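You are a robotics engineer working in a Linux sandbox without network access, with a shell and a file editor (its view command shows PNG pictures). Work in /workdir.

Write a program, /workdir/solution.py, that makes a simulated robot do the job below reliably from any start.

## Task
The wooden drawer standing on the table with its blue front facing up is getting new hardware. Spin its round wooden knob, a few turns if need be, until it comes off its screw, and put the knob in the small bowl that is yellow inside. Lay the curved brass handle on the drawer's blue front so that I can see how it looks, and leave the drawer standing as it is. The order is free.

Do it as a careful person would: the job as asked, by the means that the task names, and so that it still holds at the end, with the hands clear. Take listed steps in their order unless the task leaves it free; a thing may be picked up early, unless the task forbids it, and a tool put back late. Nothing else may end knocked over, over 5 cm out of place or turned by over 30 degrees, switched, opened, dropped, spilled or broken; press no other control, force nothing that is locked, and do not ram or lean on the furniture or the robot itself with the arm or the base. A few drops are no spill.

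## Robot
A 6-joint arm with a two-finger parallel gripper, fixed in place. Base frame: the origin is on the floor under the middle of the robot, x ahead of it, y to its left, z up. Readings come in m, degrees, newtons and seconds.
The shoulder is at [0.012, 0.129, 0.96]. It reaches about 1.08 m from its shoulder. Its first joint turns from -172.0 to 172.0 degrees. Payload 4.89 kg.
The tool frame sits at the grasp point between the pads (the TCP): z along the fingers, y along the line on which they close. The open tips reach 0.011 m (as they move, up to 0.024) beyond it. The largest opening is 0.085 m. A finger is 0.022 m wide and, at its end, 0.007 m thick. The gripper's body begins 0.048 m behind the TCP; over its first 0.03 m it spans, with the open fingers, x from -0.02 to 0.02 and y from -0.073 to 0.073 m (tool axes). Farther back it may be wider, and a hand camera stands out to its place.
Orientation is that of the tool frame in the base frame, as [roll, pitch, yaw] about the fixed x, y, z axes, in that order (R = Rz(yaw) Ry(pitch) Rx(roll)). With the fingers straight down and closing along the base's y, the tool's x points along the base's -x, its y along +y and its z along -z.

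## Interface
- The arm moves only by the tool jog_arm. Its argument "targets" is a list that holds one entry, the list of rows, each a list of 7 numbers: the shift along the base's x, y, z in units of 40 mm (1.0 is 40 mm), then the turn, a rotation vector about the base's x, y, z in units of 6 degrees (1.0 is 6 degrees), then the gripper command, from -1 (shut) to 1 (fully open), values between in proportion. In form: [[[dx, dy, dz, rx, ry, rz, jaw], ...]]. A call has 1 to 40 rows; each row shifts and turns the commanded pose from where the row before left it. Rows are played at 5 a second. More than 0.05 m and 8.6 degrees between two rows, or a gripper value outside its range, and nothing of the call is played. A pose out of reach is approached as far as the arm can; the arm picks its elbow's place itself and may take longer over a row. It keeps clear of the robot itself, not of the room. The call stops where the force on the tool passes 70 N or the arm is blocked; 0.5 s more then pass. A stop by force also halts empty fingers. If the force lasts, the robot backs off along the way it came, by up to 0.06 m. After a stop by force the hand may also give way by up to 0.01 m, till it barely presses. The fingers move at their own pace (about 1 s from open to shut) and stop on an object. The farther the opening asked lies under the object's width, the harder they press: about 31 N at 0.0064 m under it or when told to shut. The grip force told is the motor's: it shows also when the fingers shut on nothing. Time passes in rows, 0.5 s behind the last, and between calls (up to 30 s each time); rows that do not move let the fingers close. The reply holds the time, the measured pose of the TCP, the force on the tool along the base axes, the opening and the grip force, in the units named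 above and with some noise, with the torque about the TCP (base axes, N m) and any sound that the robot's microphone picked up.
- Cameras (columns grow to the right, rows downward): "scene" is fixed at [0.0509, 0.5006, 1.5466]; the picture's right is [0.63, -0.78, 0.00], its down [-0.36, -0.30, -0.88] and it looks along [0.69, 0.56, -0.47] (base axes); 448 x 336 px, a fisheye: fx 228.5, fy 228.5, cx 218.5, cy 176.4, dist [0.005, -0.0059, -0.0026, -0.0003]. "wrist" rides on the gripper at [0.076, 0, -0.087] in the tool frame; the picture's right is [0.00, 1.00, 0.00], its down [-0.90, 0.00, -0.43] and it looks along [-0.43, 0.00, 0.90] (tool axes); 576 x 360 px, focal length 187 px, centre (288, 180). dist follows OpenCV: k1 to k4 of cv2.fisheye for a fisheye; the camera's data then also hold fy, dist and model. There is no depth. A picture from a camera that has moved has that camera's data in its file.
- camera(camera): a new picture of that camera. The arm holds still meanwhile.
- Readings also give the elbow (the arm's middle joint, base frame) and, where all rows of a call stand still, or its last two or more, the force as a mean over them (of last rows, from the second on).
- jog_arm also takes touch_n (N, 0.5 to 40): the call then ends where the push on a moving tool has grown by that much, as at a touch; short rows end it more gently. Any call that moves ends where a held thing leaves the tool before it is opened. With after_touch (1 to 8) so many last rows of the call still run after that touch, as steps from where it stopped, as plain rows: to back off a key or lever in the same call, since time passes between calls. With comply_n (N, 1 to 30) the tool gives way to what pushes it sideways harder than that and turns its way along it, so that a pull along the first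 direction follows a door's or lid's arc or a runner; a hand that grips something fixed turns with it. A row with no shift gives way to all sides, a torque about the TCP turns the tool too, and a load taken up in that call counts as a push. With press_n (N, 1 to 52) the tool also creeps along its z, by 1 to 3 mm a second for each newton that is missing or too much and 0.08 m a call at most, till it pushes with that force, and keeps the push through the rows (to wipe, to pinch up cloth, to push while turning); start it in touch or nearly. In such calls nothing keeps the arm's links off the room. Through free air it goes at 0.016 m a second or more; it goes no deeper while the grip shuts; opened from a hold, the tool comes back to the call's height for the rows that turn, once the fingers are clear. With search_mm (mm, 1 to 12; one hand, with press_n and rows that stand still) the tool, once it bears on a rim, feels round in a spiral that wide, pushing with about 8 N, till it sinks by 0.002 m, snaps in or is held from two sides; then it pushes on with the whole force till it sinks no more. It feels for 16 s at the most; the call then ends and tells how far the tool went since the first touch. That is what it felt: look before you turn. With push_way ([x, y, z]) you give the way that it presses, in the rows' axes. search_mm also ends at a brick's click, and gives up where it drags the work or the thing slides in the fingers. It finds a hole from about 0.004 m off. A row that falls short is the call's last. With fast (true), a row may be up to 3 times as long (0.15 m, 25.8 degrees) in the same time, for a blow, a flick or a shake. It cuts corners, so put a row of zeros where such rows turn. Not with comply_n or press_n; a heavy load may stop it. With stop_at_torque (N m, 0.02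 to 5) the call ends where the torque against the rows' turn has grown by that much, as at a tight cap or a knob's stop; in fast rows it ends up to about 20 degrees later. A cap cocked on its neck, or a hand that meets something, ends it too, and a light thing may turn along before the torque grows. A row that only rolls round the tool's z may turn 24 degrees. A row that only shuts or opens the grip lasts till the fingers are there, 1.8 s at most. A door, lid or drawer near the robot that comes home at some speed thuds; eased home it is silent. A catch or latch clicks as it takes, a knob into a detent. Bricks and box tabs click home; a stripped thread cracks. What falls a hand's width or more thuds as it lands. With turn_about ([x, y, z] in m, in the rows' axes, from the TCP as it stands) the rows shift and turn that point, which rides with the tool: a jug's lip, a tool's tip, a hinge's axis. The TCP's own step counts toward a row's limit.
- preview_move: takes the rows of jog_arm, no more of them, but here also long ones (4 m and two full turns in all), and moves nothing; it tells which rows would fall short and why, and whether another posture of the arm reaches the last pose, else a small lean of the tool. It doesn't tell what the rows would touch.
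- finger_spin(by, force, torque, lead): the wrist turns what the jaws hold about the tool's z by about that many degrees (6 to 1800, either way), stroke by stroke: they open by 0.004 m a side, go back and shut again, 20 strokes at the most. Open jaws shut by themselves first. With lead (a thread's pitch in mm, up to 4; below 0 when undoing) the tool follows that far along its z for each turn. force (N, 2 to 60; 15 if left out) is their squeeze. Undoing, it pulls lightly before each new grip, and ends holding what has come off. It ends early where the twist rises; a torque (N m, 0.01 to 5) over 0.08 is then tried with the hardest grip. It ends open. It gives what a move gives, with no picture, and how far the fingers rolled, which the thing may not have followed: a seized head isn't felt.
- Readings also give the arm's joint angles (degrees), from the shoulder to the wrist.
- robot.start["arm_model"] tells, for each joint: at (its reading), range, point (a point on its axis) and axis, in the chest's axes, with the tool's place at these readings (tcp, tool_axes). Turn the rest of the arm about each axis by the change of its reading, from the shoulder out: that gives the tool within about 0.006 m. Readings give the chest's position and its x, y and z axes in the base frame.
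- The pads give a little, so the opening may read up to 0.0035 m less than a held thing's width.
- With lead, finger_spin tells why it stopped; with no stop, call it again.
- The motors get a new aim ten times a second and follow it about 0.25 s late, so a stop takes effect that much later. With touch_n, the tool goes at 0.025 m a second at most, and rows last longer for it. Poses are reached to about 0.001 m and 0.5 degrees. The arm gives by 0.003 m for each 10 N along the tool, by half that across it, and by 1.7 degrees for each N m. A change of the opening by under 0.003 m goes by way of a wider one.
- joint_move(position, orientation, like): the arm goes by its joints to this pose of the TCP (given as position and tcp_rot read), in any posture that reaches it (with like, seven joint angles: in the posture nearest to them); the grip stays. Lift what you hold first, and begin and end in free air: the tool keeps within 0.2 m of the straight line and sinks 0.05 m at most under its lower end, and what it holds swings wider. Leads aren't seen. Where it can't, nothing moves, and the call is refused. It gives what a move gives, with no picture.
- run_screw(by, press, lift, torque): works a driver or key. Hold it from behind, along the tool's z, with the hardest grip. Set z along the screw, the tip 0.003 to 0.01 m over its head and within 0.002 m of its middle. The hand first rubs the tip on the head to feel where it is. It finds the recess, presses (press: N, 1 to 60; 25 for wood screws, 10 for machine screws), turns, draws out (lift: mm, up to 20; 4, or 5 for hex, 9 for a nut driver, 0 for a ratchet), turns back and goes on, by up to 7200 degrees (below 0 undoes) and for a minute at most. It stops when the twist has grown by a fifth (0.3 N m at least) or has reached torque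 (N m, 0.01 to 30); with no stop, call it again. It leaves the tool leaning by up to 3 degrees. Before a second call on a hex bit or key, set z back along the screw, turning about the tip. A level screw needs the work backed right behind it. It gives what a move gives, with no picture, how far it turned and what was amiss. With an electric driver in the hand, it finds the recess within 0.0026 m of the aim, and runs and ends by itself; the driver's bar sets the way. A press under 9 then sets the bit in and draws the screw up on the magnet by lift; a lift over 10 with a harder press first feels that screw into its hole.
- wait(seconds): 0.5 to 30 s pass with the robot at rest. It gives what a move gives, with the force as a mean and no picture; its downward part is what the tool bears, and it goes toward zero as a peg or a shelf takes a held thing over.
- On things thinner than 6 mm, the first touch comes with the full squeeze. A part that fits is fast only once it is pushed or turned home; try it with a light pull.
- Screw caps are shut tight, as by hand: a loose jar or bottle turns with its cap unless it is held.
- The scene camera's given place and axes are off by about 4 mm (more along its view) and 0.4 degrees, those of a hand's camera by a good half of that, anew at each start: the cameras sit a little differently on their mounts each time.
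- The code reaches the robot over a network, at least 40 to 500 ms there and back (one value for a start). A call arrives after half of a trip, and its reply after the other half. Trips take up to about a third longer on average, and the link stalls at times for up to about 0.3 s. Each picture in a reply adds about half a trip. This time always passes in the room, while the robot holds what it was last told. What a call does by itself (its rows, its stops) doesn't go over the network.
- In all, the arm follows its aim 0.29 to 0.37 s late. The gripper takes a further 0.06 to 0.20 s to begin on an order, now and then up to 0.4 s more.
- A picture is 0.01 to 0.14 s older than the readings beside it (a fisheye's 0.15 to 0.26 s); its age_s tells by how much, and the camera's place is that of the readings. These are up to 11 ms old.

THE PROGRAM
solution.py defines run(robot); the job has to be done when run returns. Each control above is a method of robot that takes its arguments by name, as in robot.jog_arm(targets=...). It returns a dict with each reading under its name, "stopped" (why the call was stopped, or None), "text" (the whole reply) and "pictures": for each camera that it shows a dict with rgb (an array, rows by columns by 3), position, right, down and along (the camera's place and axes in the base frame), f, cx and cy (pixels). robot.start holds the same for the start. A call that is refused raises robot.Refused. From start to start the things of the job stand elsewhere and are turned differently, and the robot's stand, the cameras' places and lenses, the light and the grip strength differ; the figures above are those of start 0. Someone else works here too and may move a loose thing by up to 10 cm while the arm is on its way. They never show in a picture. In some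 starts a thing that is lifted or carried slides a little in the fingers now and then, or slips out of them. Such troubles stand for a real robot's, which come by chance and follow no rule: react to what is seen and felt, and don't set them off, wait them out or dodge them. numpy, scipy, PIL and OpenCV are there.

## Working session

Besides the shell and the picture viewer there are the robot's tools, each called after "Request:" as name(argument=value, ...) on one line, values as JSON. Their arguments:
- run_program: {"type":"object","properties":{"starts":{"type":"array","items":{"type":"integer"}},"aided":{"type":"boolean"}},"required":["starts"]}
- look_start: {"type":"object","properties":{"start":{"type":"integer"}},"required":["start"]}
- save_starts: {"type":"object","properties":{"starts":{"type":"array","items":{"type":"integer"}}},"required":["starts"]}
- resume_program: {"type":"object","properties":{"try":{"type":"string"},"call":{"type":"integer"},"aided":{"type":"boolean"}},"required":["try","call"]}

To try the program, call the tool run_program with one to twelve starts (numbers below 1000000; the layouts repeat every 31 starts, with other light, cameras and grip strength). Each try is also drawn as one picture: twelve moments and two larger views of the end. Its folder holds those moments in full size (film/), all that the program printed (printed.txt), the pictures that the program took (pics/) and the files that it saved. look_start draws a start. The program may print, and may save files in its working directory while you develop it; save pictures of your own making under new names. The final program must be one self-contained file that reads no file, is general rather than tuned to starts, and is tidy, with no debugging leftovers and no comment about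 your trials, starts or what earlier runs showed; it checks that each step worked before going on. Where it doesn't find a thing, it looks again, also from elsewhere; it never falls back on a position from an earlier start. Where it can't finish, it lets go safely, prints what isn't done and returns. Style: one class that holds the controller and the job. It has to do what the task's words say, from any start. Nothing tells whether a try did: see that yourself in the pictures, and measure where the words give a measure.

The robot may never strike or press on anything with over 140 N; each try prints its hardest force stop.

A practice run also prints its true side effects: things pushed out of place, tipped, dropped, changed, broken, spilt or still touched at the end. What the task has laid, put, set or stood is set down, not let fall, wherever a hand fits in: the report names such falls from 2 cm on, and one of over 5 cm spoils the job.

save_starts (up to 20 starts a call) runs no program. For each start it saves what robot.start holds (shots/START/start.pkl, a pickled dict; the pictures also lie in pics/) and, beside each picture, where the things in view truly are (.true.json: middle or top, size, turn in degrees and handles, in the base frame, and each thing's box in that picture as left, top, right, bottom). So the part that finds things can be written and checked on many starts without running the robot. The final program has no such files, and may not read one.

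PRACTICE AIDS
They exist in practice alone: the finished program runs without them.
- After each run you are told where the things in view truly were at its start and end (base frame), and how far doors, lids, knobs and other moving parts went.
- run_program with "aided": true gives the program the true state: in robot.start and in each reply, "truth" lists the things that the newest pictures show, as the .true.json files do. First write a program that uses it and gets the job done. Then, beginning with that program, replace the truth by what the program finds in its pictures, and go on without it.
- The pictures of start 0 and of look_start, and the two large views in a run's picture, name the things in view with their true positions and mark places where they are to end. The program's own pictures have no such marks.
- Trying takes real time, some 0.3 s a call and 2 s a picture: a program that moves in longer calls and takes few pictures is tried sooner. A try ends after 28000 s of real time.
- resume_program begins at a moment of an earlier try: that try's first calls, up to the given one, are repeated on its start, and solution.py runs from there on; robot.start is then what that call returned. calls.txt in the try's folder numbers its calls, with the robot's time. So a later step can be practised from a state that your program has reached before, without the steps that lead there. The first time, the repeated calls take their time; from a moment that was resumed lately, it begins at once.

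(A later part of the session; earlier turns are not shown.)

```bash
cd /workdir && sed -n 1,430p solution.py
```

```text
"""Unscrew the drawer's knob, put it in the yellow bowl, lay the brass handle on the front.

Things are found by matching their outlines in the wrist camera's pictures.  A pose is
[x, y, z, lean_x, lean_y, yaw]: the TCP, the way the fingers lean off the vertical and the
turn about the vertical (0: the camera stands out toward -x).  Units are m and degrees.
"""

from collections import namedtuple
from itertools import combinations_with_replacement, product

import cv2
import numpy as np
from scipy.spatial.transform import Rotation

# Heights and sizes of the work.
TABLE_Z = 0.76
FRONT_Z = TABLE_Z + 0.20
FRONT_HALF = (0.16, 0.065)
SCREW_HEIGHT = 0.009
KNOB_RADIUS = 0.017
KNOB_HEIGHT = 0.030
KNOB_HEAD_Z = FRONT_Z + 0.022
KNOB_BEYOND_TCP = 0.013
KNOB_PITCH_MM = 0.7
BOWL_RADIUS = 0.055
KNOB_IN_BOWL_Z = TABLE_Z + 0.029
BOWL_RIM_Z = TABLE_Z + 0.045
BAR_RADIUS = 0.0048
HALF_ARCH = np.array([[0.0, 0.0168], [0.012, 0.0163], [0.024, 0.0142], [0.036, 0.0100],
                      [0.0445, 0.0045], [0.049, -0.004], [0.0503, -0.0165]])
ARCH = np.vstack([HALF_ARCH[:0:-1] * [-1, 1], HALF_ARCH])
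BAR_TO_SCREW = 0.034
SEEN_HEIGHT = {"knob": KNOB_HEIGHT / 2, "handle": BAR_RADIUS, "bowl": BOWL_RIM_Z - TABLE_Z}
HELD_WIDTHS = {"knob": (0.020, 0.040), "handle": (0.005, 0.015)}
PINCH_OPENING = {"knob": 0.054, "handle": 0.026}

# The hand and the arm.
FULL_OPENING = 0.085
FINGER_REACH = 0.024
DOWN = Rotation.from_euler("xyz", [180, 0, 180], degrees=True)
HAND_BALLS = np.array(
    [[0, 0, z, 0.043] for z in (-0.085, -0.12, -0.16, -0.20)]
    + [[0, y, z, 0.022] for y in (-0.052, 0.052) for z in (-0.055, -0.08)]
    + [[0.072, y, -0.102, 0.030] for y in (-0.012, 0.012)])
WRIST_RADIUS = 0.055
ROLL_LIMIT = 165.0
MOST_LEAN = 50.0
STRETCH_MARGIN = 0.007
WORK_RADIUS = 0.85
TRAVEL_Z = FRONT_Z + 0.085
HOVER = 0.07
ROOM = 0.02
ROUNDS = 14

# Outlines: half extent, width of the surround, coarsest cell, period of turn,
# the contrast that counts as noise, and the least score of a find.
Outline = namedtuple("Outline", "extent band cell period noise good")
OUTLINES = {
    "front": Outline(0.175, 0.030, 0.008, 180, 0.10, 0.65),
    "mounted knob": Outline(KNOB_RADIUS, 0.008, 0.002, 0, 0.10, 0.50),
    "knob": Outline(KNOB_RADIUS, 0.018, 0.003, 0, 0.25, 0.55),
    "knob in bowl": Outline(KNOB_RADIUS, 0.014, 0.003, 0, 0.25, 0.40),
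    "bowl": Outline(BOWL_RADIUS, 0.030, 0.005, 0, 0.10, 0.55),
    "handle": Outline(0.060, 0.010, 0.003, 360, 0.10, 0.52),
}
Fit = namedtuple("Fit", "point yaw score")


def wrap(angle):
    return (angle + 180.0) % 360.0 - 180.0


def ramp(value, low, high):
    return np.clip((value - low) / (high - low), 0.0, 1.0)


def heading(angle):
    return np.array([np.cos(np.radians(angle)), np.sin(np.radians(angle)), 0.0])


def bearing(vector):
    return float(np.degrees(np.arctan2(vector[1], vector[0])))


def at_height(point, z):
    return np.array([point[0], point[1], z])


def apart(first, second):
    return float(np.hypot(first[0] - second[0], first[1] - second[1]))


def agree(fit, other):
    return apart(fit.point, other.point) < 0.012 and abs(wrap(fit.yaw - other.yaw)) < 8


def raised(pose, height):
    return pose + np.array([0, 0, height, 0, 0, 0])


def rotation_of(poses):
    poses = np.asarray(poses)
    lean = np.stack([poses[..., 4], -poses[..., 3], 0 * poses[..., 3]], axis=-1)
    spin = poses[..., 5:6] * np.array([0.0, 0.0, 1.0])
    return (Rotation.from_rotvec(lean, degrees=True)
            * Rotation.from_rotvec(spin, degrees=True) * DOWN)


def interpolate(waypoints, step, turn=7.0):
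    """Poses along straight lines through the waypoints, at most a step and a turn apart."""
    path = [np.asarray(waypoints[0])[None]]
    for start, end in zip(waypoints, waypoints[1:]):
        change = end - start
        count = max(np.linalg.norm(change[:3]) / step, np.linalg.norm(change[3:]) / turn, 1)
        path.append(np.linspace(start, end, int(np.ceil(count)) + 1)[1:])
    return np.vstack(path)


def project(picture, points):
    """Pixels at which the wrist camera shows points of the base frame."""
    rays = np.asarray(points) - picture["position"]
    scale = picture["f"] / np.maximum(rays @ picture["along"], 1e-3)
    return np.stack([picture["cx"] + scale * (rays @ picture["right"]),
                     picture["cy"] + scale * (rays @ picture["down"])], axis=-1)


def likeness(rgb, kind, knob_colour):
    """For each pixel, how well its colour suits a thing, from 0 to 1."""
    red, green, blue = cv2.split(cv2.GaussianBlur(rgb.astype(np.float32), (0, 0), 0.7))
    total = red + green + blue + 25
    if kind == "front":
        return ramp((green - red) / total, -0.01, 0.05)
    if kind == "mounted knob":
        return ramp((red - green) / total, -0.04, 0.10)
    if kind == "knob in bowl":
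        return ramp((red - 2 * green + blue) / total, -0.04, 0.02) * ramp(green, 220, 170)
    if kind == "bowl":
        return ramp((green - blue) / total, 0.11, 0.19)
    if kind == "handle":
        return ramp((green - blue - 0.7 * abs(red - green)) / (total + 60), 0.0, 0.09)
    # A loose knob is brighter than the table and duller than orange plastic.
    brown = red - green - np.maximum(green - blue - 0.8 * (red - green), 0)
    depth = brown / max(knob_colour[0] - knob_colour[1], 10.0)
    light = red / max(knob_colour[0], 30.0) * ramp(brown / total, 0.03, 0.09)
    return (ramp(depth + 0.7 * light, 0.6, 1.15) * ramp(depth, 1.6, 1.3)).astype(np.float32)


def outline_distance(kind, u, v):
    """Distance of points from a thing's outline in its own axes, negative inside."""
    if kind == "front":
        return np.maximum(abs(u) - FRONT_HALF[0], abs(v) - FRONT_HALF[1])
    if kind == "handle":
        distance = np.full(u.shape, np.inf)
        for start, (du, dv) in zip(ARCH, np.diff(ARCH, axis=0)):
            su, sv = u - start[0], v - start[1]
            along = np.clip((su * du + sv * dv) / (du * du + dv * dv), 0, 1)
            distance = np.minimum(distance, np.hypot(su - along * du, sv - along * dv))
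        return distance - BAR_RADIUS
    return np.hypot(u, v) - OUTLINES[kind].extent


def correlate(values, weights, inside, support, noise):
    """Correlation of a weighted map with a template at each shift; low where little shows."""
    def summed(image, kernel):
        return cv2.matchTemplate(image, kernel.astype(np.float32), cv2.TM_CCORR)

    weighted = weights * values
    count = np.maximum(summed(weights, support), 1.0)
    count_inside = summed(weights, inside)
    share = count_inside / count
    mean = summed(weighted, support) / count
    covariance = summed(weighted, inside) / count - share * mean
    variance = np.maximum(summed(weighted * values, support) / count - mean ** 2, 0.0)
    score = covariance / np.sqrt((variance + noise ** 2) * np.maximum(share * (1 - share), 1e-3))
    return score * ramp(np.minimum(count_inside / inside.sum(), count / support.sum()), 0.3, 0.55)


def match(picture, colour, visible, kind, centre, span):
    """Best fit of a thing's outline in the level plane through centre, coarse to fine."""
    extent, band, cell, period, noise, _ = OUTLINES[kind]
    step = 10.0
    yaws = np.arange(0.0, max(period, 1), step)
    best = Fit(np.asarray(centre, float), 0.0, 0.0)
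    for _ in range(3):
        size, shifts = int(np.ceil((extent + band) / cell)), int(np.ceil(span / cell))
        x, y = np.meshgrid(*[np.arange(-size - shifts, size + shifts + 1) * cell] * 2)
        pixels = project(picture, best.point + np.dstack([x, y, 0 * x])).astype(np.float32)
        values, weights = (cv2.remap(image, pixels, None, cv2.INTER_LINEAR)
                           for image in (colour, visible))
        x, y = x[shifts:-shifts, shifts:-shifts], y[shifts:-shifts, shifts:-shifts]
        fits = []
        for yaw in yaws:
            cos, sin, _ = heading(yaw)
            distance = outline_distance(kind, x * cos + y * sin, y * cos - x * sin)
            support = (distance < band) & (distance > -1.5 * band)
            inside = ramp(distance, cell / 2, -cell / 2) * support
            scores = correlate(values, weights, inside, support, noise)
            row, column = np.unravel_index(scores.argmax(), scores.shape)
            shift = np.array([column - shifts, row - shifts, 0]) * cell
            fits.append(Fit(best.point + shift, float(yaw), float(scores[row, column])))
        best = max(fits, key=lambda fit: fit.score)
        span, cell, band, step = 1.5 * cell, cell / 2.5, 0.75 * band, step / 3.5
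        yaws = best.yaw + step * np.arange(-3, 4) if period else [0.0]
    return best


class DrawerJob:
    """The arm's controller, its eyes and the job."""

    def __init__(self, robot):
        self.robot = robot
        self.state = robot.start
        self.opening = FULL_OPENING
        self.load = None
        self.taken_at = None
        self.picture = None
        self.camera_error = np.zeros(3)
        self.drawer = None
        self.known = {"knob": None, "bowl": None, "handle": None}
        self.knob_colour = None
        self.knob_is_on = True
        self.read_arm_model(robot.start)

    # ------------------------------------------------------------------ the arm's geometry

    def read_arm_model(self, start):
        model = start["arm_model"]
        points, side = np.array(model["point"]), np.array(model["axis"][1])
        flat = points - np.outer(points @ side, side)
        self.shoulder = np.array(start["chest position"]) + points[0]
        self.side_offset = (points[6] - points[0]) @ side
        self.upper_arm = np.linalg.norm(flat[3] - flat[1])
        self.forearm = np.linalg.norm(flat[4] - flat[3])
        self.wrist_link = (points[5] - points[6]) @ np.array(model["axis"][5])
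        self.hand_length = (model["tcp"] - points[5]) @ np.array(model["tool_axes"][2])

    @property
    def pose(self):
        """The measured pose, its yaw counted the way the last joint is wound."""
        rotation = Rotation.from_euler("xyz", self.state["tcp_rot"], degrees=True)
        x, y, z = rotation.apply([0, 0, 1])
        lean = np.degrees(np.arctan2(np.hypot(x, y), -z)) * heading(bearing([x, y]))[:2]
        pose = np.r_[self.state["position"], lean, 0.0]
        yaw = (rotation * DOWN.inv()).as_quat()
        yaw = 2 * np.degrees(np.arctan2(yaw[2], yaw[3]))
        wound = self.state["joint angles"][0] - self.state["joint angles"][-1]
        pose[5] = wound + wrap(yaw - wound)
        return pose

    def azimuth(self, point):
        return bearing(point[:3] - self.shoulder)

    def posture(self, poses):
        """For each pose: the reach to spare, and points along the wrist and the forearm."""
        axes = rotation_of(poses).as_matrix()
        wrist = poses[:, :3] - self.hand_length * axes[:, :, 2]
        x, y, _ = (wrist - self.shoulder).T
        swing = np.arctan2(y, x) - np.arcsin(np.minimum(self.side_offset / np.hypot(x, y), 1))
        side = np.stack([-np.sin(swing), np.cos(swing), 0 * swing], axis=1)
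        link = np.cross(axes[:, :, 2], side)
        link /= np.linalg.norm(link, axis=1, keepdims=True)
        bend = wrist - self.wrist_link * link
        end = bend - self.side_offset * side
        stretch = np.linalg.norm(end - self.shoulder, axis=1, keepdims=True)
        way = (end - self.shoulder) / stretch
        along = (stretch ** 2 + self.upper_arm ** 2 - self.forearm ** 2) / (2 * stretch)
        across = np.sqrt(np.maximum(self.upper_arm ** 2 - along ** 2, 0))
        elbow = self.shoulder + along * way + across * np.cross(way, side)
        roll = np.degrees(np.arctan2(-np.sum(link * axes[:, :, 1], axis=1),
                                     -np.sum(link * axes[:, :, 0], axis=1)))
        spare = self.upper_arm + self.forearm - stretch[:, 0]
        limbs = [np.linspace(*ends, 4, axis=1) for ends in
                 ((wrist, bend), (bend, end), (end, (end + elbow) / 2))]
        return np.where(abs(roll) < ROLL_LIMIT, spare, -1.0), np.concatenate(limbs, axis=1)

    def obstacles(self):
        """Upright blocks on the table: middle, yaw, half sizes, rounding and top."""
        blocks = [(self.shoulder, 0.0, (9.0, 9.0), 0.0, TABLE_Z)]
        if self.drawer is not None:
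            radius, height = (KNOB_RADIUS, KNOB_HEIGHT) if self.knob_is_on else (0, SCREW_HEIGHT)
            blocks.append((self.drawer.point, self.drawer.yaw, FRONT_HALF, 0.0, FRONT_Z))
            blocks.append((self.drawer.point, 0.0, (0, 0), radius, FRONT_Z + height))
        if self.known["bowl"] is not None:
            blocks.append((self.known["bowl"].point, 0.0, (0, 0), BOWL_RADIUS + 0.005, BOWL_RIM_Z))
        return blocks

    def clearance(self, poses, opening, floor=0.0):
        """Each pose's least gap to the obstacles; fingers may near those no higher than floor."""
        tips = [[0, side * (opening / 2 + out), z, radius] for side in (-1, 1)
                for out, z, radius in ((0.002, 0.013, 0.012), (0.012, -0.022, 0.018))]
        if self.load == "handle":
            tips += [[x, y, 0.022, 0.022] for x in (-0.05, 0, 0.05) for y in (-0.025, 0.025)]
        elif self.load == "knob":
            tips += [[0, 0, 0.016, KNOB_RADIUS]]
        balls = np.vstack([tips, HAND_BALLS])
        hand = poses[:, None, :3] + balls[:, :3] @ rotation_of(poses).inv().as_matrix()
        limbs = self.posture(poses)[1]
        centres = np.concatenate([hand, limbs], axis=1)
        radii = np.r_[balls[:, 3], np.full(limbs.shape[1], WRIST_RADIUS)]
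        least = np.full(len(poses), np.inf)
        for middle, yaw, half, rounding, top in self.obstacles():
            u, v = (abs((centres - middle) @ heading(yaw + turn)) - size
                    for turn, size in zip((0, 90), half))
            level = np.hypot(np.maximum(u, 0), np.maximum(v, 0)) - rounding
            gaps = np.hypot(np.maximum(level, 0), np.maximum(centres[..., 2] - top, 0)) - radii
            first = len(tips) if top <= floor + SCREW_HEIGHT + 1e-3 else 0
            least = np.minimum(least, gaps[:, first:].min(axis=1))
        return least

    def aim(self, point, depth, yaws, leans):
        """Poses whose z axis meets the point at this depth, for all the yaws and leans."""
        azimuth = self.azimuth(point)
        poses = np.array([[*point, *lean[:2], azimuth + wrap(yaw - azimuth + 9) - 9]
                          for yaw, lean in product(yaws, leans)])
        poses[:, :3] -= depth * rotation_of(poses).apply([0, 0, 1])
        return poses

    def choose(self, poses, costs, opening, floor=0.0, hover=0.0):
        """The cheapest pose that is in reach and has room, from a hover straight above on."""
        room = np.full(len(poses), np.inf)
        for height in np.linspace(0, hover, 3 if hover else 1):
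            level = raised(poses, height)
            gaps = self.clearance(level, opening, floor)
            room = np.minimum(room, np.where(self.posture(level)[0] > STRETCH_MARGIN, gaps, -1.0))
        costs = costs + 1500 * np.maximum(ROOM + 0.005 - room, 0)
        costs = costs + 0.01 * abs(poses[:, 5] - self.pose[5])
        usable = np.flatnonzero(room > 0.004)
        return poses[usable[costs[usable].argmin()]] if len(usable) else None

    def upright_pose(self, point, depth, opening, lean=0.0, floor=0.0, hover=0.0):
        """A pose aimed at the point, its camera toward the robot, leaning as little as it can."""
        azimuth = self.azimuth(point)
        leans = [out * heading(azimuth) + side * heading(azimuth + 90)
                 for out, side in product(np.arange(lean, MOST_LEAN, 3), range(-40, 41, 4))
                 if np.hypot(out, side) < MOST_LEAN]
        poses = self.aim(point, depth, azimuth + np.arange(-150, 151, 30), leans)
        uneven_fingers = abs(rotation_of(poses).apply([0, 1, 0])[:, 2])
        costs = (np.linalg.norm(poses[:, 3:5] - lean * heading(azimuth)[:2], axis=1)
                 + 0.1 * abs(poses[:, 5] - azimuth) + 60 * uneven_fingers)
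        return self.choose(poses, costs, opening, floor, hover)

    def lifted(self, pose, z):
        """The pose at a height, leaning outward as far as the reach demands."""
        poses = np.tile(pose, (25, 1))
        poses[:, 2] = z
        poses[:, 3:5] += np.outer(np.arange(25) * 2.0, heading(self.azimuth(pose))[:2])
        return poses[np.argmax(self.posture(poses)[0] > STRETCH_MARGIN)]

    def routes(self, goal):
        """Ways to the goal, the shortest first; with a load, those that keep it lowest."""
        start = self.pose
        routes = [[start, goal]]
        shares = combinations_with_replacement(np.linspace(0, 1, 8), 2)
        for ends, high in product(shares, (max(start[2], goal[2]), TRAVEL_Z)):
            up, down = (start + share * (goal - start) for share in ends)
            up[2], up[5], down[2], down[5] = start[2], start[5], goal[2], goal[5]
            over = [raised(up, high - up[2]), raised(down, high - down[2])]
            routes += [[start, *over, goal], [start, up, *over, down, goal]]

        def cost(route):
            points = interpolate(route, 0.03)[:, :3]
            heights = (points[1:, 2] + points[:-1, 2]) / 2 - TABLE_Z
            lengths = np.linalg.norm(np.diff(points, axis=0), axis=1)
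            return round(lengths @ heights ** (2 if self.load else 0), 6)

        return sorted(routes, key=cost)

    def plan(self, goal):
        """Waypoints of the first route that is in reach and leaves room, else of the roomiest."""
        ends = np.array([self.pose, goal])
        end_gaps = self.clearance(ends, self.opening)
        best, best_slack = None, -np.inf
        for route in self.routes(goal):
            route = [self.lifted(pose, pose[2]) for pose in route[1:-1]] + [goal]
            path = interpolate([ends[0], *route], 0.01)
            gaps = self.clearance(path, self.opening)
            from_ends = np.linalg.norm(path[:, None, :3] - ends[:, :3], axis=2)
            wanted = np.minimum(ROOM, (end_gaps + 0.2 * from_ends).min(axis=1)) - 0.002
            slack = min((gaps - wanted).min(), self.posture(path)[0].min() - 0.002)
            if slack >= 0:
                return route
            if slack > best_slack and gaps.min() > min(0.003, end_gaps.min() - 0.002):
                best, best_slack = route, slack
        return best

    # ------------------------------------------------------------------ moving and gripping

    def jog(self, steps, **options):
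        """Play rows at the present opening; False if the robot cut them short."""
        jaw = 2 * self.opening / FULL_OPENING - 1
        rows = [[*map(float, step), jaw] for step in steps]
        for first in range(0, len(rows), 40):
            self.state = self.robot.jog_arm(targets=[rows[first:first + 40]], **options)
            if self.state["stopped"] or "out of reach" in self.state["text"]:
                return False
        return True

    def move(self, *waypoints, step=0.03, **options):
        path = interpolate([self.pose, *waypoints], step)
        rotations = rotation_of(path)
        turns = (rotations[1:] * rotations[:-1].inv()).as_rotvec(degrees=True)
        return self.jog(np.c_[np.diff(path[:, :3], axis=0) / 0.04, turns / 6], **options)

    def travel(self, goal):
        """Go to a pose through free air; False if the way is barred or the load is lost."""
        route = None if goal is None else self.plan(goal)
        if route is None:
            return False
        self.move(*route, step=0.012 if self.load else 0.035)
        return not self.load_is_lost() and np.linalg.norm(self.pose[:3] - goal[:3]) < 0.01

    def settle(self, goal, tolerance):
        """Take up the play of the joints until the TCP stands on the goal."""
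        for _ in range(4):
            if np.linalg.norm(self.pose[:3] - goal[:3]) < tolerance:
                break
            self.move(goal)

    def lower(self, goal):
        """Feel the way down to the goal; how far over it the touch came (infinite if none)."""
        if self.move(raised(goal, 0.016), step=0.005, touch_n=5):
            self.settle(raised(goal, 0.016), 0.0015)
        for force in (2, 4, 6):
            if self.load_is_lost() or self.move(raised(goal, -0.018), step=0.001, touch_n=force):
                return np.inf
            if self.pose[2] - goal[2] < 0.006:
                break
        return self.pose[2] - goal[2]

    def rise_to(self, z):
```

```bash
cd /workdir && sed -n 430,860p solution.py
```

```text
    def rise_to(self, z):
        self.move(self.lifted(self.pose, z), step=0.008)
        self.load_is_lost()

    def set_opening(self, opening):
        if opening != self.opening:
            self.opening = opening
            self.jog(np.zeros((1, 6)))

    def take(self, thing):
        """Shut the fingers; True if they hold something as wide as the thing."""
        self.set_opening(0.0)
        self.jog(np.zeros((2, 6)))
        self.load, self.taken_at = thing, self.pose
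        return not self.load_is_lost()

    def forget_load(self):
        """The load has left the hand: it is to be looked for from here."""
        self.known[self.load] = Fit(self.pose[:3], 0.0, 0.0)
        self.load = None

    def load_is_lost(self):
        if self.load is None:
            return False
        if self.state["stopped"]:
            self.jog(np.zeros((2, 6)))
        narrowest, widest = HELD_WIDTHS[self.load]
        if narrowest < self.state["grip_width"] < widest and self.state["grip_force"] > 4:
            return False
        print(f"The {self.load} is not in the fingers; looking for it.")
        self.forget_load()
        return True

    def let_go(self):
        self.forget_load()
        self.set_opening(self.state["grip_width"] + 0.012)

    def set_down(self, goal, leeway, feel=True):
        """Lower the load until it bears within a leeway (or just to the goal), let go and rise."""
        there = self.lower(goal) < leeway if feel else self.move(goal, step=0.005, touch_n=3)
        there = there and self.load is not None and not self.load_is_lost()
        if there:
            self.let_go()
        self.rise_to(goal[2] + HOVER)
        return there

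    def give_back(self):
        """Set a load that can't be delivered down where it was taken up."""
        if self.load and self.travel(self.lifted(self.taken_at, self.taken_at[2] + HOVER)):
            self.set_down(self.taken_at, HOVER)

    def hover_over(self, thing, plan_grip):
        """Hover until a close look shows a loose thing where it was expected."""
        for _ in range(5):
            before = self.known[thing]
            grip = plan_grip(before)
            self.set_opening(PINCH_OPENING[thing])
            if grip is None or not self.travel(self.lifted(grip, grip[2] + HOVER)):
                return False
            if self.clearance(self.pose[None], 0.07)[0] > 0.005:
                self.set_opening(0.07)
            self.look()
            fit = self.see(thing, before.point, before.point[2], 0.14)
            if fit is None:
                return False
            self.known[thing] = fit
            if agree(fit, before):
                return True
        return False

    def pinch(self, thing, plan_grip):
        """Take a loose thing between the fingertips, which feel for what it lies on."""
        grip = plan_grip(self.known[thing]) if self.hover_over(thing, plan_grip) else None
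        if grip is None:
            return False
        self.set_opening(PINCH_OPENING[thing])
        if not self.travel(raised(grip, 0.04)):
            return False
        if self.lower(grip) < 0.009:
            self.move(raised(self.pose, 0.0005))
            if self.take(thing):
                return True
        self.set_opening(PINCH_OPENING[thing])
        self.rise_to(grip[2] + HOVER)
        return False

    # ------------------------------------------------------------------ seeing

    def look(self):
        picture = dict(self.robot.camera(camera="wrist")["pictures"]["wrist"])
        picture["position"] = picture["position"] - rotation_of(self.pose).apply(self.camera_error)
        self.picture = picture

    def visible(self, z):
        """Pixels in which neither the hand nor the drawer hides the plane at height z."""
        half = self.state["grip_width"] / 2
        tip = FINGER_REACH - 0.013 * (2 * half / FULL_OPENING) ** 3
        parts = [list(product((-0.02, 0.02), (-0.04, 0.04), [-0.052]))]
        for side in (-1, 1):
            parts.append(list(product((-0.011, 0.011), side * np.array([half, half + 0.008]),
                                      (tip, tip - 0.04))))
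            linkage = (half, tip - 0.04), (half + 0.022, tip - 0.04), (0.008, -0.06), (0.075, -0.06)
            parts.append([(x, side * y, z) for x in (-0.016, 0.016) for y, z in linkage])
        if self.load == "knob":
            parts.append(list(product((-0.014, 0.014), (-0.014, 0.014), (0.0, 0.03))))
        pose = self.pose
        solids = [pose[:3] + rotation_of(pose).apply(part) for part in parts]
        if self.drawer is not None and z < FRONT_Z - 0.01:
            solids.append(self.drawer_points())
        hidden = np.zeros(self.picture["rgb"].shape[:2], np.uint8)
        for solid in solids:
            solid = solid[(solid - self.picture["position"]) @ self.picture["along"] > 0.01]
            if len(solid) > 2:
                pixels = project(self.picture, solid).astype(np.int32)
                cv2.fillConvexPoly(hidden, cv2.convexHull(pixels), 1)
        return 1 - cv2.dilate(hidden, np.ones((11, 11), np.uint8)).astype(np.float32)

    def drawer_points(self):
        grid = np.array(list(product(*[np.linspace(-1, 1, 9)] * 3)))
        half_height = (FRONT_Z - TABLE_Z) / 2
        turn = Rotation.from_euler("z", self.drawer.yaw, degrees=True)
        return (at_height(self.drawer.point, TABLE_Z + half_height)
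                + turn.apply(grid * [*FRONT_HALF, half_height]))

    def off_front(self, points):
        """How far points lie outside the front's outline, seen from above."""
        offsets, yaw = points - self.drawer.point, self.drawer.yaw
        return outline_distance("front", offsets @ heading(yaw), offsets @ heading(yaw + 90))

    def see(self, kind, near, z, span):
        """The thing in the newest picture, within a span of a place, or None."""
        colour = likeness(self.picture["rgb"], kind, self.knob_colour)
        fit = match(self.picture, colour, self.visible(z), kind, at_height(near, z), span)
        return fit if fit.score >= OUTLINES[kind].good else None

    def look_from(self, pose):
        """Take a picture from a pose; False if the arm didn't get there."""
        if not self.travel(pose):
            return False
        if self.load is None:
            self.set_opening(FULL_OPENING)
        self.look()
        return True

    def view_of(self, point, distance, lean):
        return self.upright_pose(point, distance, FULL_OPENING, lean)

    def find_drawer(self):
        """Pan until the blue front shows; note the bowl and the handle if they show too."""
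        first = self.azimuth(self.pose)
        for turn in (0, 35, -35, 70, -70, 105, -105):
            place = at_height(self.shoulder + WORK_RADIUS * heading(first + turn), FRONT_Z)
            if abs(first + turn) > 120 or not self.look_from(self.view_of(place, 0.30, lean=20)):
                continue
            self.drawer = self.see("front", place, FRONT_Z, 0.55)
            if self.drawer is not None and self.check_drawer():
                for thing in ("bowl", "handle"):
                    z = TABLE_Z + SEEN_HEIGHT[thing]
                    self.known[thing] = self.see(thing, self.drawer.point, z, 0.6)
                return True
        return False

    def check_drawer(self):
        """Take the front's place anew; with a load, first from low down and crosswise to it."""
        middle, yaw, _ = self.drawer
        views = [self.view_of(middle, 0.19, lean=12), self.view_of(middle, 0.28, lean=20)]
        if self.load:
            leans = np.outer([0, 6, 12], heading(self.azimuth(middle)))
            low = self.aim(middle, TRAVEL_Z - FRONT_Z, (yaw + 90, yaw - 90), leans)
            views.insert(0, self.choose(low, np.linalg.norm(low[:, 3:5], axis=1), self.opening))
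        for view in views:
            if self.look_from(view):
                fit = self.see("front", middle, FRONT_Z, 0.16)
                if fit is not None:
                    self.drawer = fit
                    return True
        return False

    def search_places(self, last):
        """Where to look: where a thing was last known, then on and around the drawer."""
        middle, yaw, outward = self.drawer.point, self.drawer.yaw, self.azimuth(self.drawer.point)
        near = [middle + along * heading(yaw) + across * heading(yaw + 90)
                for along, across in ((0, 0), (0.26, 0), (-0.26, 0), (0, 0.17), (0, -0.17))]
        far = [middle + way * side * heading(outward + 90) + out * heading(outward)
               for side, out in ((0.35, 0), (0.3, 0.2), (0.6, 0)) for way in (-1, 1)]
        if last is None:
            return far + near
        return [last.point] + sorted(near + far, key=lambda place: apart(place, last.point))

    def spot(self, thing, place, distance, span):
        """Look for a loose thing around a place, on the front or the table, whichever is there."""
        on_front = self.off_front(place) < 0
        level = FRONT_Z if on_front else TABLE_Z
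        if not self.look_from(self.view_of(at_height(place, level), distance, lean=8)):
            return None
        fit = self.see(thing, place, level + SEEN_HEIGHT[thing], span)
        return fit if fit is not None and (self.off_front(fit.point) < 0) == on_front else None

    def find(self, thing):
        """Search for a loose thing; what shows off to the side gets a second, closer look."""
        load = self.load
        for place in self.search_places(self.known[thing]):
            fit = self.spot(thing, place, 0.24, 0.3)
            if fit is not None and apart(fit.point, place) > 0.04:
                fit = self.spot(thing, fit.point, 0.18, 0.12)
            if fit is not None:
                self.known[thing] = fit
                return True
            if self.load != load:
                break
        return False

    # ------------------------------------------------------------------ the knob

    def locate_mounted_knob(self):
        """The knob's axis, seen from two opposite sides, which also tells the camera's error."""
        self.set_opening(FULL_OPENING)
        azimuth = self.azimuth(self.drawer.point)
        patch = np.array(list(product(*[np.linspace(-0.01, 0.01, 9)] * 2, [0.0])))
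        terms, seen, colours = [], [], []
        for yaw in (azimuth + 80, azimuth - 100):
            pose = np.r_[self.drawer.point[:2], 0, 0, 0, yaw]
            if not self.travel(self.lifted(pose, KNOB_HEAD_Z + 0.058)):
                return None
            self.look()
            fit = self.see("mounted knob", self.drawer.point, KNOB_HEAD_Z, 0.02)
            if fit is None:
                return None
            terms.append(np.c_[np.eye(2), rotation_of(self.pose).as_matrix()[:2, :2]])
            seen.append(fit.point[:2])
            columns, rows = project(self.picture, fit.point + patch).astype(int).T
            colours.append(np.median(self.picture["rgb"][rows, columns], axis=0))
        x, y, *error = np.linalg.solve(np.vstack(terms), np.concatenate(seen))
        if np.hypot(*error) > 0.009:
            return None
        self.camera_error[:2] += error
        self.knob_colour = np.mean(colours, axis=0)
        return np.array([x, y, KNOB_HEAD_Z])

    def spin(self):
        """Undo the knob between the fingers; True once it has come off and is held."""
        for force in (20, 20, 20, 20, 40, 40, 40):
            self.state = self.robot.finger_spin(by=-1080, force=force, torque=0.3,
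                                                lead=-KNOB_PITCH_MM)
            if self.state["stopped"]:
                return "come off" in self.state["stopped"]
        return False

    def unscrew_knob(self):
        """Spin the knob off its screw and lift it a little; else see anew where it is."""
        knob = self.locate_mounted_knob()
        if knob is not None:
            grip = np.r_[knob[:2], FRONT_Z + FINGER_REACH + 0.004, 0, 0, self.pose[5]]
            self.set_opening(0.06)
            self.move(raised(grip, 0.034))
            if self.move(grip, step=0.005, touch_n=4):
                self.settle(grip, 0.0007)
                self.look()
                fit = self.see("mounted knob", knob, KNOB_HEAD_Z, 0.012)
                if fit is not None and apart(fit.point, knob) < 0.005 and self.spin():
                    self.knob_is_on = False
                    self.take("knob")
                    self.taken_at = grip + np.r_[0.09 * heading(self.drawer.yaw), 0, 0, 0]
                    self.rise_to(grip[2] + 0.038)
                    return
            self.set_opening(0.06)
            self.rise_to(grip[2] + 0.06)
        if self.check_drawer() and self.knob_colour is not None:
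            self.known["knob"] = self.drawer
            self.knob_is_on = self.find("knob") and self.knob_is_at_screw()

    def knob_is_at_screw(self):
        return apart(self.known["knob"].point, self.drawer.point) < 0.02

    def knob_is_in_bowl(self):
        return self.find("bowl") and bool(
            self.see("knob in bowl", self.known["bowl"].point, KNOB_IN_BOWL_Z, 0.021))

    def knob_grip(self, fit):
        """A pose that pinches a loose knob, as upright as its surroundings allow."""
        leans = [np.zeros(3)] + [lean * heading(way)
                                 for lean in range(5, 46, 5) for way in range(0, 360, 20)]
        poses = self.aim(fit.point, FINGER_REACH - SEEN_HEIGHT["knob"], range(0, 360, 20), leans)
        off_middle = np.pad(0.008 * rotation_of(poses).apply([1, 0, 0])[:, :2], ((0, 0), (0, 4)))
        costs = np.linalg.norm(poses[:, 3:5], axis=1)
        return self.choose(np.vstack([poses, poses + off_middle, poses - off_middle]),
                           np.r_[costs, costs + 20, costs + 20], PINCH_OPENING["knob"],
                           fit.point[2] - SEEN_HEIGHT["knob"], 0.04)

    def bowl_pose(self):
        """A pose that holds the knob in the bowl, and by how much the arm has to stay higher."""
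        for higher in (0.0, 0.018, 0.036):
            place = at_height(self.known["bowl"].point, KNOB_IN_BOWL_Z + higher)
            pose = self.upright_pose(place, KNOB_BEYOND_TCP, 0.045, floor=BOWL_RIM_Z, hover=HOVER)
            if pose is not None:
                break
        return pose, higher

    def put_knob_in_bowl(self):
        """Carry the knob over the bowl and, if the bowl is still there, set it on its floor."""
        expected, bowl = self.known["bowl"], None
        goal, higher = self.bowl_pose()
        if goal is not None and self.travel(self.lifted(goal, goal[2] + HOVER)):
            self.look()
            bowl = self.see("bowl", expected.point, BOWL_RIM_Z, 0.15)
        if bowl is None:
            if self.load:
                self.find("bowl")
            return
        self.known["bowl"] = bowl
        if agree(bowl, expected):
            goal[:2] += (bowl.point - expected.point)[:2]
            self.set_down(goal, 0.022, feel=not higher)

    def do_knob(self):
        """Unscrew the knob and put it in the bowl; True once it is seen to lie there."""
        if self.known["bowl"] is None and not self.find("bowl"):
            return False
        for _ in range(ROUNDS):
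            if self.load:
                self.put_knob_in_bowl()
            elif self.knob_is_on:
                self.unscrew_knob()
            elif self.knob_is_in_bowl():
                return True
            elif not self.find("knob") or self.knob_grip(self.known["knob"]) is None:
                return False
            elif self.pinch("knob", self.knob_grip):
                self.rise_to(self.pose[2] + 0.04)
        return False

    # ------------------------------------------------------------------ the handle

    def arch_points(self, fit):
        return fit.point + ARCH @ np.array([heading(fit.yaw), heading(fit.yaw + 90)])

    def bar_grip(self, fit):
        """A pose that pinches the handle's bar, as near its middle and as upright as can be."""
        points = self.arch_points(fit)
        poses, costs = [], []
        for index in range(1, len(points) - 1):
            yaw = bearing(points[index + 1] - points[index - 1])
            along, across = heading(yaw), heading(yaw + 90)
            leans = [pitch * along + roll * across
                     for pitch in range(-36, 37, 4) for roll in range(-12, 13, 4)]
            options = self.aim(points[index], FINGER_REACH - BAR_RADIUS, (yaw, yaw + 180), leans)
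            poses.append(options)
            costs.append(abs(options[:, 3:5] @ along[:2]) + 3 * abs(options[:, 3:5] @ across[:2])
                         + 25 * (index - len(points) // 2) ** 2)
        return self.choose(np.vstack(poses), np.concatenate(costs), PINCH_OPENING["handle"],
                           fit.point[2] - BAR_RADIUS, 0.04)

    def pick_handle(self):
        """Lift the handle by its middle; held nearer an end, draw it to a freer place instead."""
        if not self.pinch("handle", self.bar_grip):
            return
        pose, handle = self.pose, self.known["handle"]
        tips = pose[:3] + rotation_of(pose).apply([0, 0, FINGER_REACH - BAR_RADIUS])
        if abs((tips - handle.point) @ heading(handle.yaw)) > 0.03 and pose[2] < FRONT_Z:
            shifts = np.array([0.07 * heading(way) for way in range(0, 360, 15)])
            places = handle.point + shifts
            spread = abs(np.linalg.norm((places - self.shoulder)[:, :2], axis=1) - WORK_RADIUS)
            costs = 1000 * (spread - 2 * np.minimum(self.off_front(places), 0.13))
            self.forget_load()
            goal = self.choose(pose + np.pad(shifts, ((0, 0), (0, 3))), costs, 0.012, TABLE_Z)
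            if goal is not None:
                self.move(raised(goal, 0.001), step=0.005, touch_n=10)
            self.set_opening(PINCH_OPENING["handle"])
        self.rise_to(pose[2] + HOVER)

    def laying_pose(self):
        """The grip, carried over so that the handle lies along the front, bowed round the screw."""
        handle, grip = self.known["handle"], self.taken_at
        offset = BAR_TO_SCREW - HALF_ARCH[0, 1] + (0.012 if self.knob_is_on else 0.0)
        skews = np.arange(0, 360, 30)
        poses = []
        for yaw in self.drawer.yaw + skews:
            turn = Rotation.from_euler("z", yaw - handle.yaw, degrees=True)
            middle = at_height(self.drawer.point, FRONT_Z + BAR_RADIUS) + offset * heading(yaw + 90)
            poses.append(self.aim(middle + turn.apply(grip[:3] - handle.point), 0.0,
                                  [grip[5] + yaw - handle.yaw], [turn.apply([*grip[3:5], 0])])[0])
        return self.choose(np.array(poses), 100 * abs(np.sin(np.radians(skews))), 0.022,
                           FRONT_Z + KNOB_HEIGHT, 0.03)

    def lay_handle(self):
        """Lay the held handle on the front, after a fresh look at it; True if it was set down."""
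        goal = self.laying_pose() if self.check_drawer() and self.load else None
        return (goal is not None and self.travel(self.lifted(goal, goal[2] + 0.06))
                and self.set_down(goal, 0.04))

    def handle_is_on_front(self):
        handle = self.known["handle"]
        return handle.point[2] > FRONT_Z and self.off_front(self.arch_points(handle)).max() < -0.003

    def do_handle(self):
        """Lay the handle on the front; True once it is seen to lie wholly on it."""
        self.check_drawer()
        laid = False
        for _ in range(ROUNDS):
            if self.load:
                laid = self.lay_handle()
            elif not self.find("handle"):
                return False
            elif laid and self.handle_is_on_front():
                return True
            elif self.bar_grip(self.known["handle"]) is None:
                return self.handle_is_on_front()
            else:
                self.pick_handle()
        return self.load is None and self.find("handle") and self.handle_is_on_front()

    # ------------------------------------------------------------------ the job

    def run(self):
        if not self.find_drawer():
            print("Not done: the drawer was not found, so nothing was moved.")
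            return
        for step, result in ((self.do_knob, "the knob is in the bowl"),
                             (self.do_handle, "the handle lies on the drawer's front")):
            try:
                done = self.load is None and step()
            except self.robot.Refused as refusal:
                print(f"The robot refused a call: {refusal}")
                done = False
            print(f"Done: {result}." if done else f"Not done: it was not seen that {result}.")
            self.give_back()


def run(robot):
    DrawerJob(robot).run()
```

View /workdir/runs/018_start1000/film.png

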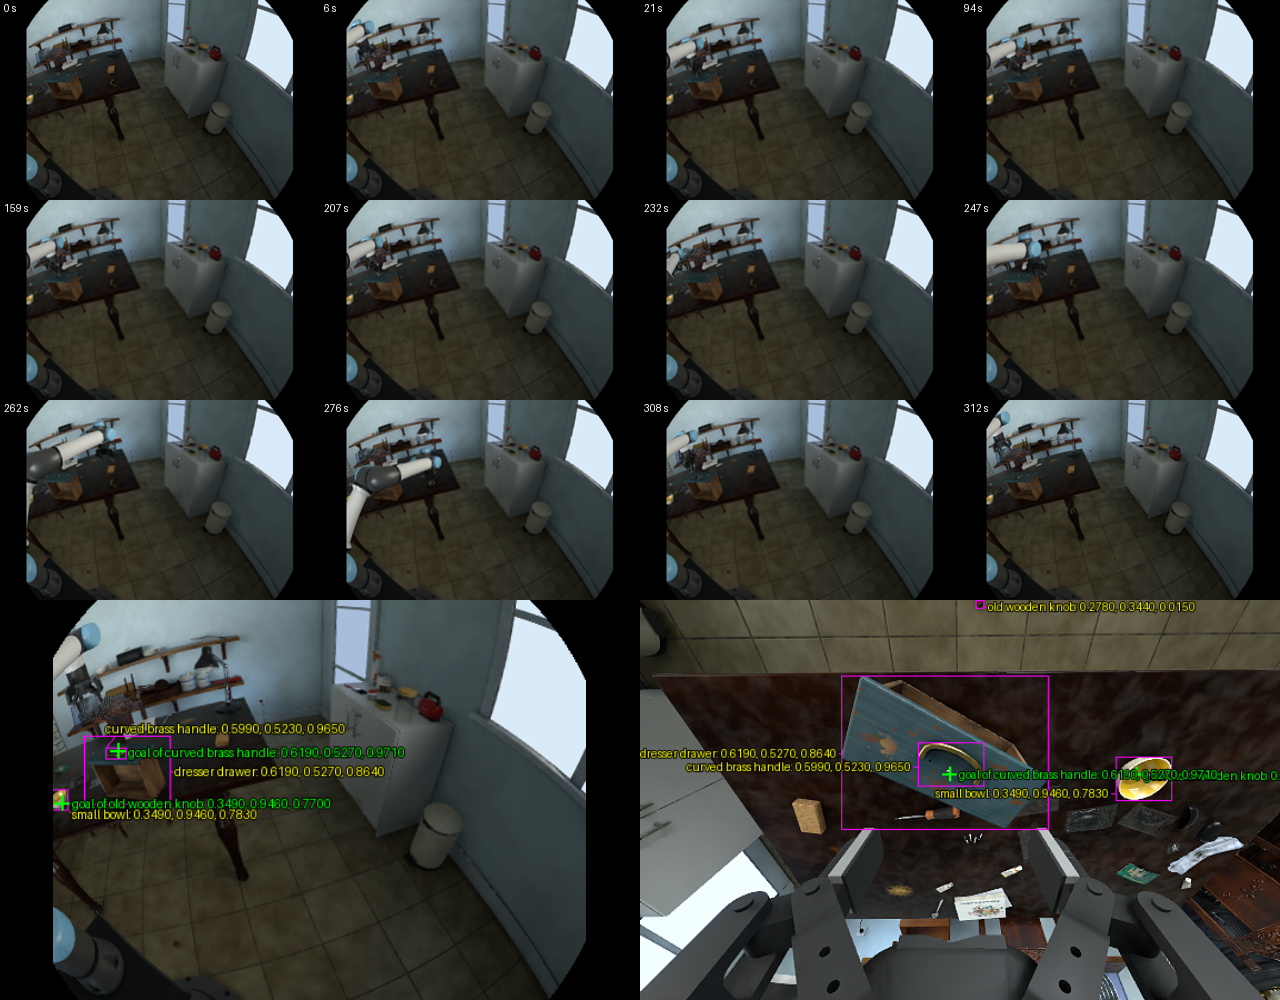

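View /workdir/runs/018_start1011/film.png

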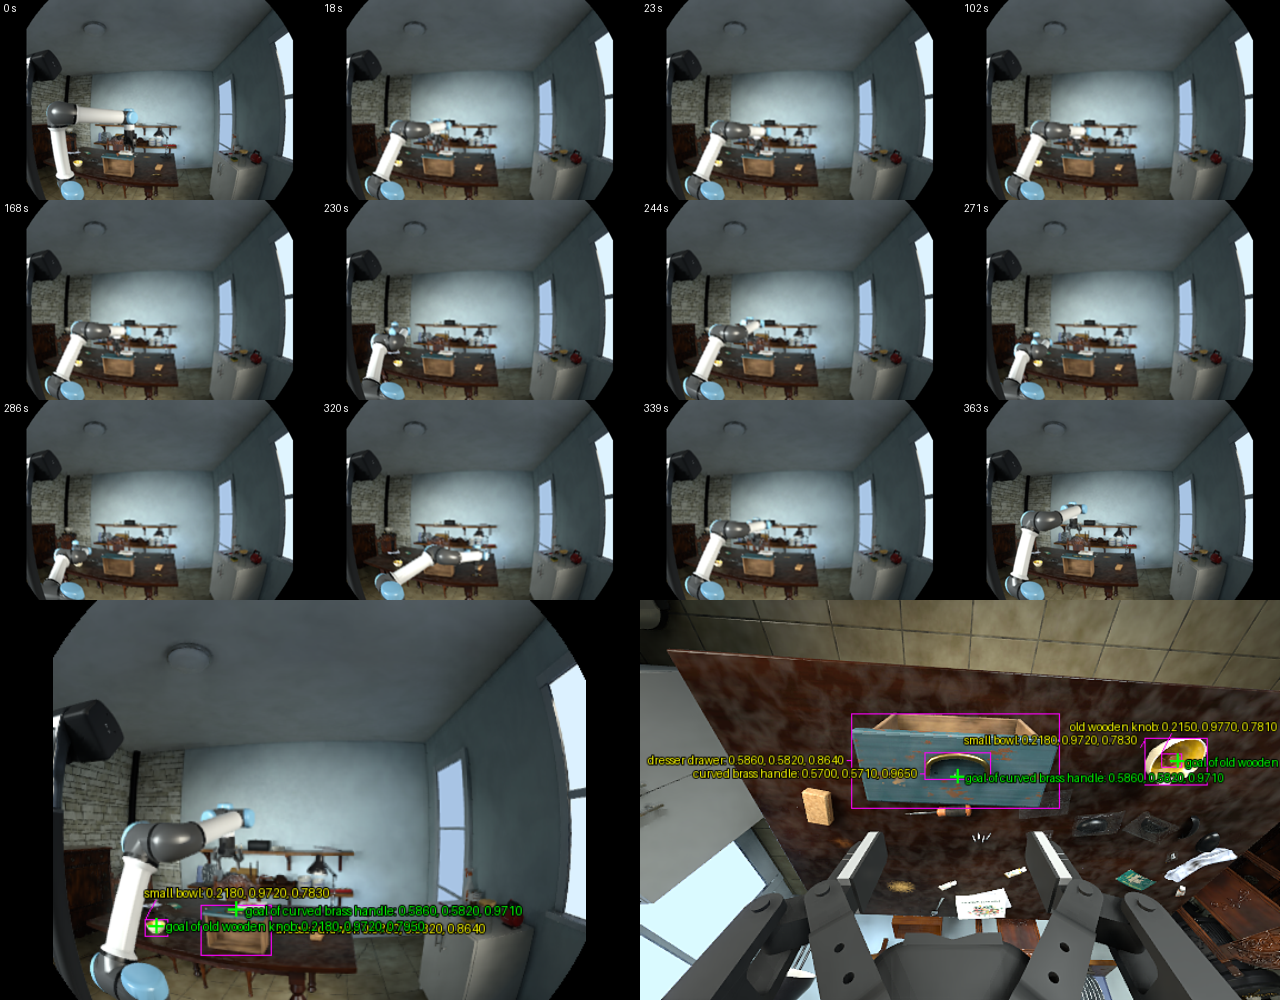

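```bash
cd /workdir && cat runs/018_start1000/calls.txt | cut -c1-220 | head -60; ls runs/018_start1000/film runs/018_start1000/pics
```

```text
1 2.9 s jog_arm
2 3.0 s camera
3 6.2 s jog_arm
4 6.2 s camera
5 10.1 s jog_arm
6 10.3 s camera
7 16.2 s jog_arm
8 16.3 s camera
9 17.6 s jog_arm
10 18.5 s jog_arm
11 20.6 s jog_arm
12 21.5 s jog_arm
13 22.3 s jog_arm
14 22.4 s camera
15 94.4 s finger_spin
16 159.0 s finger_spin
17 207.1 s finger_spin
18 208.0 s jog_arm
19 209.0 s jog_arm
20 210.5 s jog_arm
21 219.0 s jog_arm
22 220.1 s jog_arm
23 221.6 s jog_arm
24 223.7 s jog_arm
25 223.7 s camera
26 226.2 s jog_arm
27 226.2 s camera
28 228.3 s jog_arm
29 228.4 s camera
30 230.2 s jog_arm
31 230.2 s camera
32 231.6 s jog_arm
33 231.7 s camera
34 234.4 s jog_arm
35 234.5 s camera
36 238.3 s jog_arm
37 238.3 s camera
38 240.8 s jog_arm
39 240.8 s camera
40 243.2 s jog_arm
41 243.2 s camera
42 246.8 s jog_arm
43 246.8 s camera
44 249.8 s jog_arm
45 249.8 s camera
46 251.8 s jog_arm
47 251.9 s camera
48 254.1 s jog_arm
49 254.2 s camera
50 258.4 s jog_arm
51 258.4 s camera
52 262.0 s jog_arm
53 262.0 s camera
54 264.4 s jog_arm
55 266.2 s jog_arm
56 267.7 s jog_arm
57 267.8 s camera
58 269.7 s jog_arm
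59 270.6 s jog_arm
60 272.2 s jog_arm
runs/018_start1000/film:
00_0s.png
01_6s.png
02_21s.png
03_94s.png
04_159s.png
05_207s.png
06_232s.png
07_247s.png
08_262s.png
09_276s.png
10_308s.png
11_312s.png

runs/018_start1000/pics:
000_scene.json
000_scene.png
000_wrist.json
000_wrist.png
002_wrist.json
002_wrist.png
005_wrist.json
005_wrist.png
007_wrist.json
007_wrist.png
010_wrist.json
010_wrist.png
017_wrist.json
017_wrist.png
032_wrist.json
032_wrist.png
034_wrist.json
034_wrist.png
036_wrist.json
036_wrist.png
038_wrist.json
038_wrist.png
041_wrist.json
041_wrist.png
043_wrist.json
043_wrist.png
045_wrist.json
045_wrist.png
047_wrist.json
047_wrist.png
049_wrist.json
049_wrist.png
052_wrist.json
052_wrist.png
054_wrist.json
054_wrist.png
056_wrist.json
056_wrist.png
058_wrist.json
058_wrist.png
060_wrist.json
060_wrist.png
063_wrist.json
063_wrist.png
067_wrist.json
067_wrist.png
080_wrist.json
080_wrist.png
090_wrist.json
090_wrist.png
```

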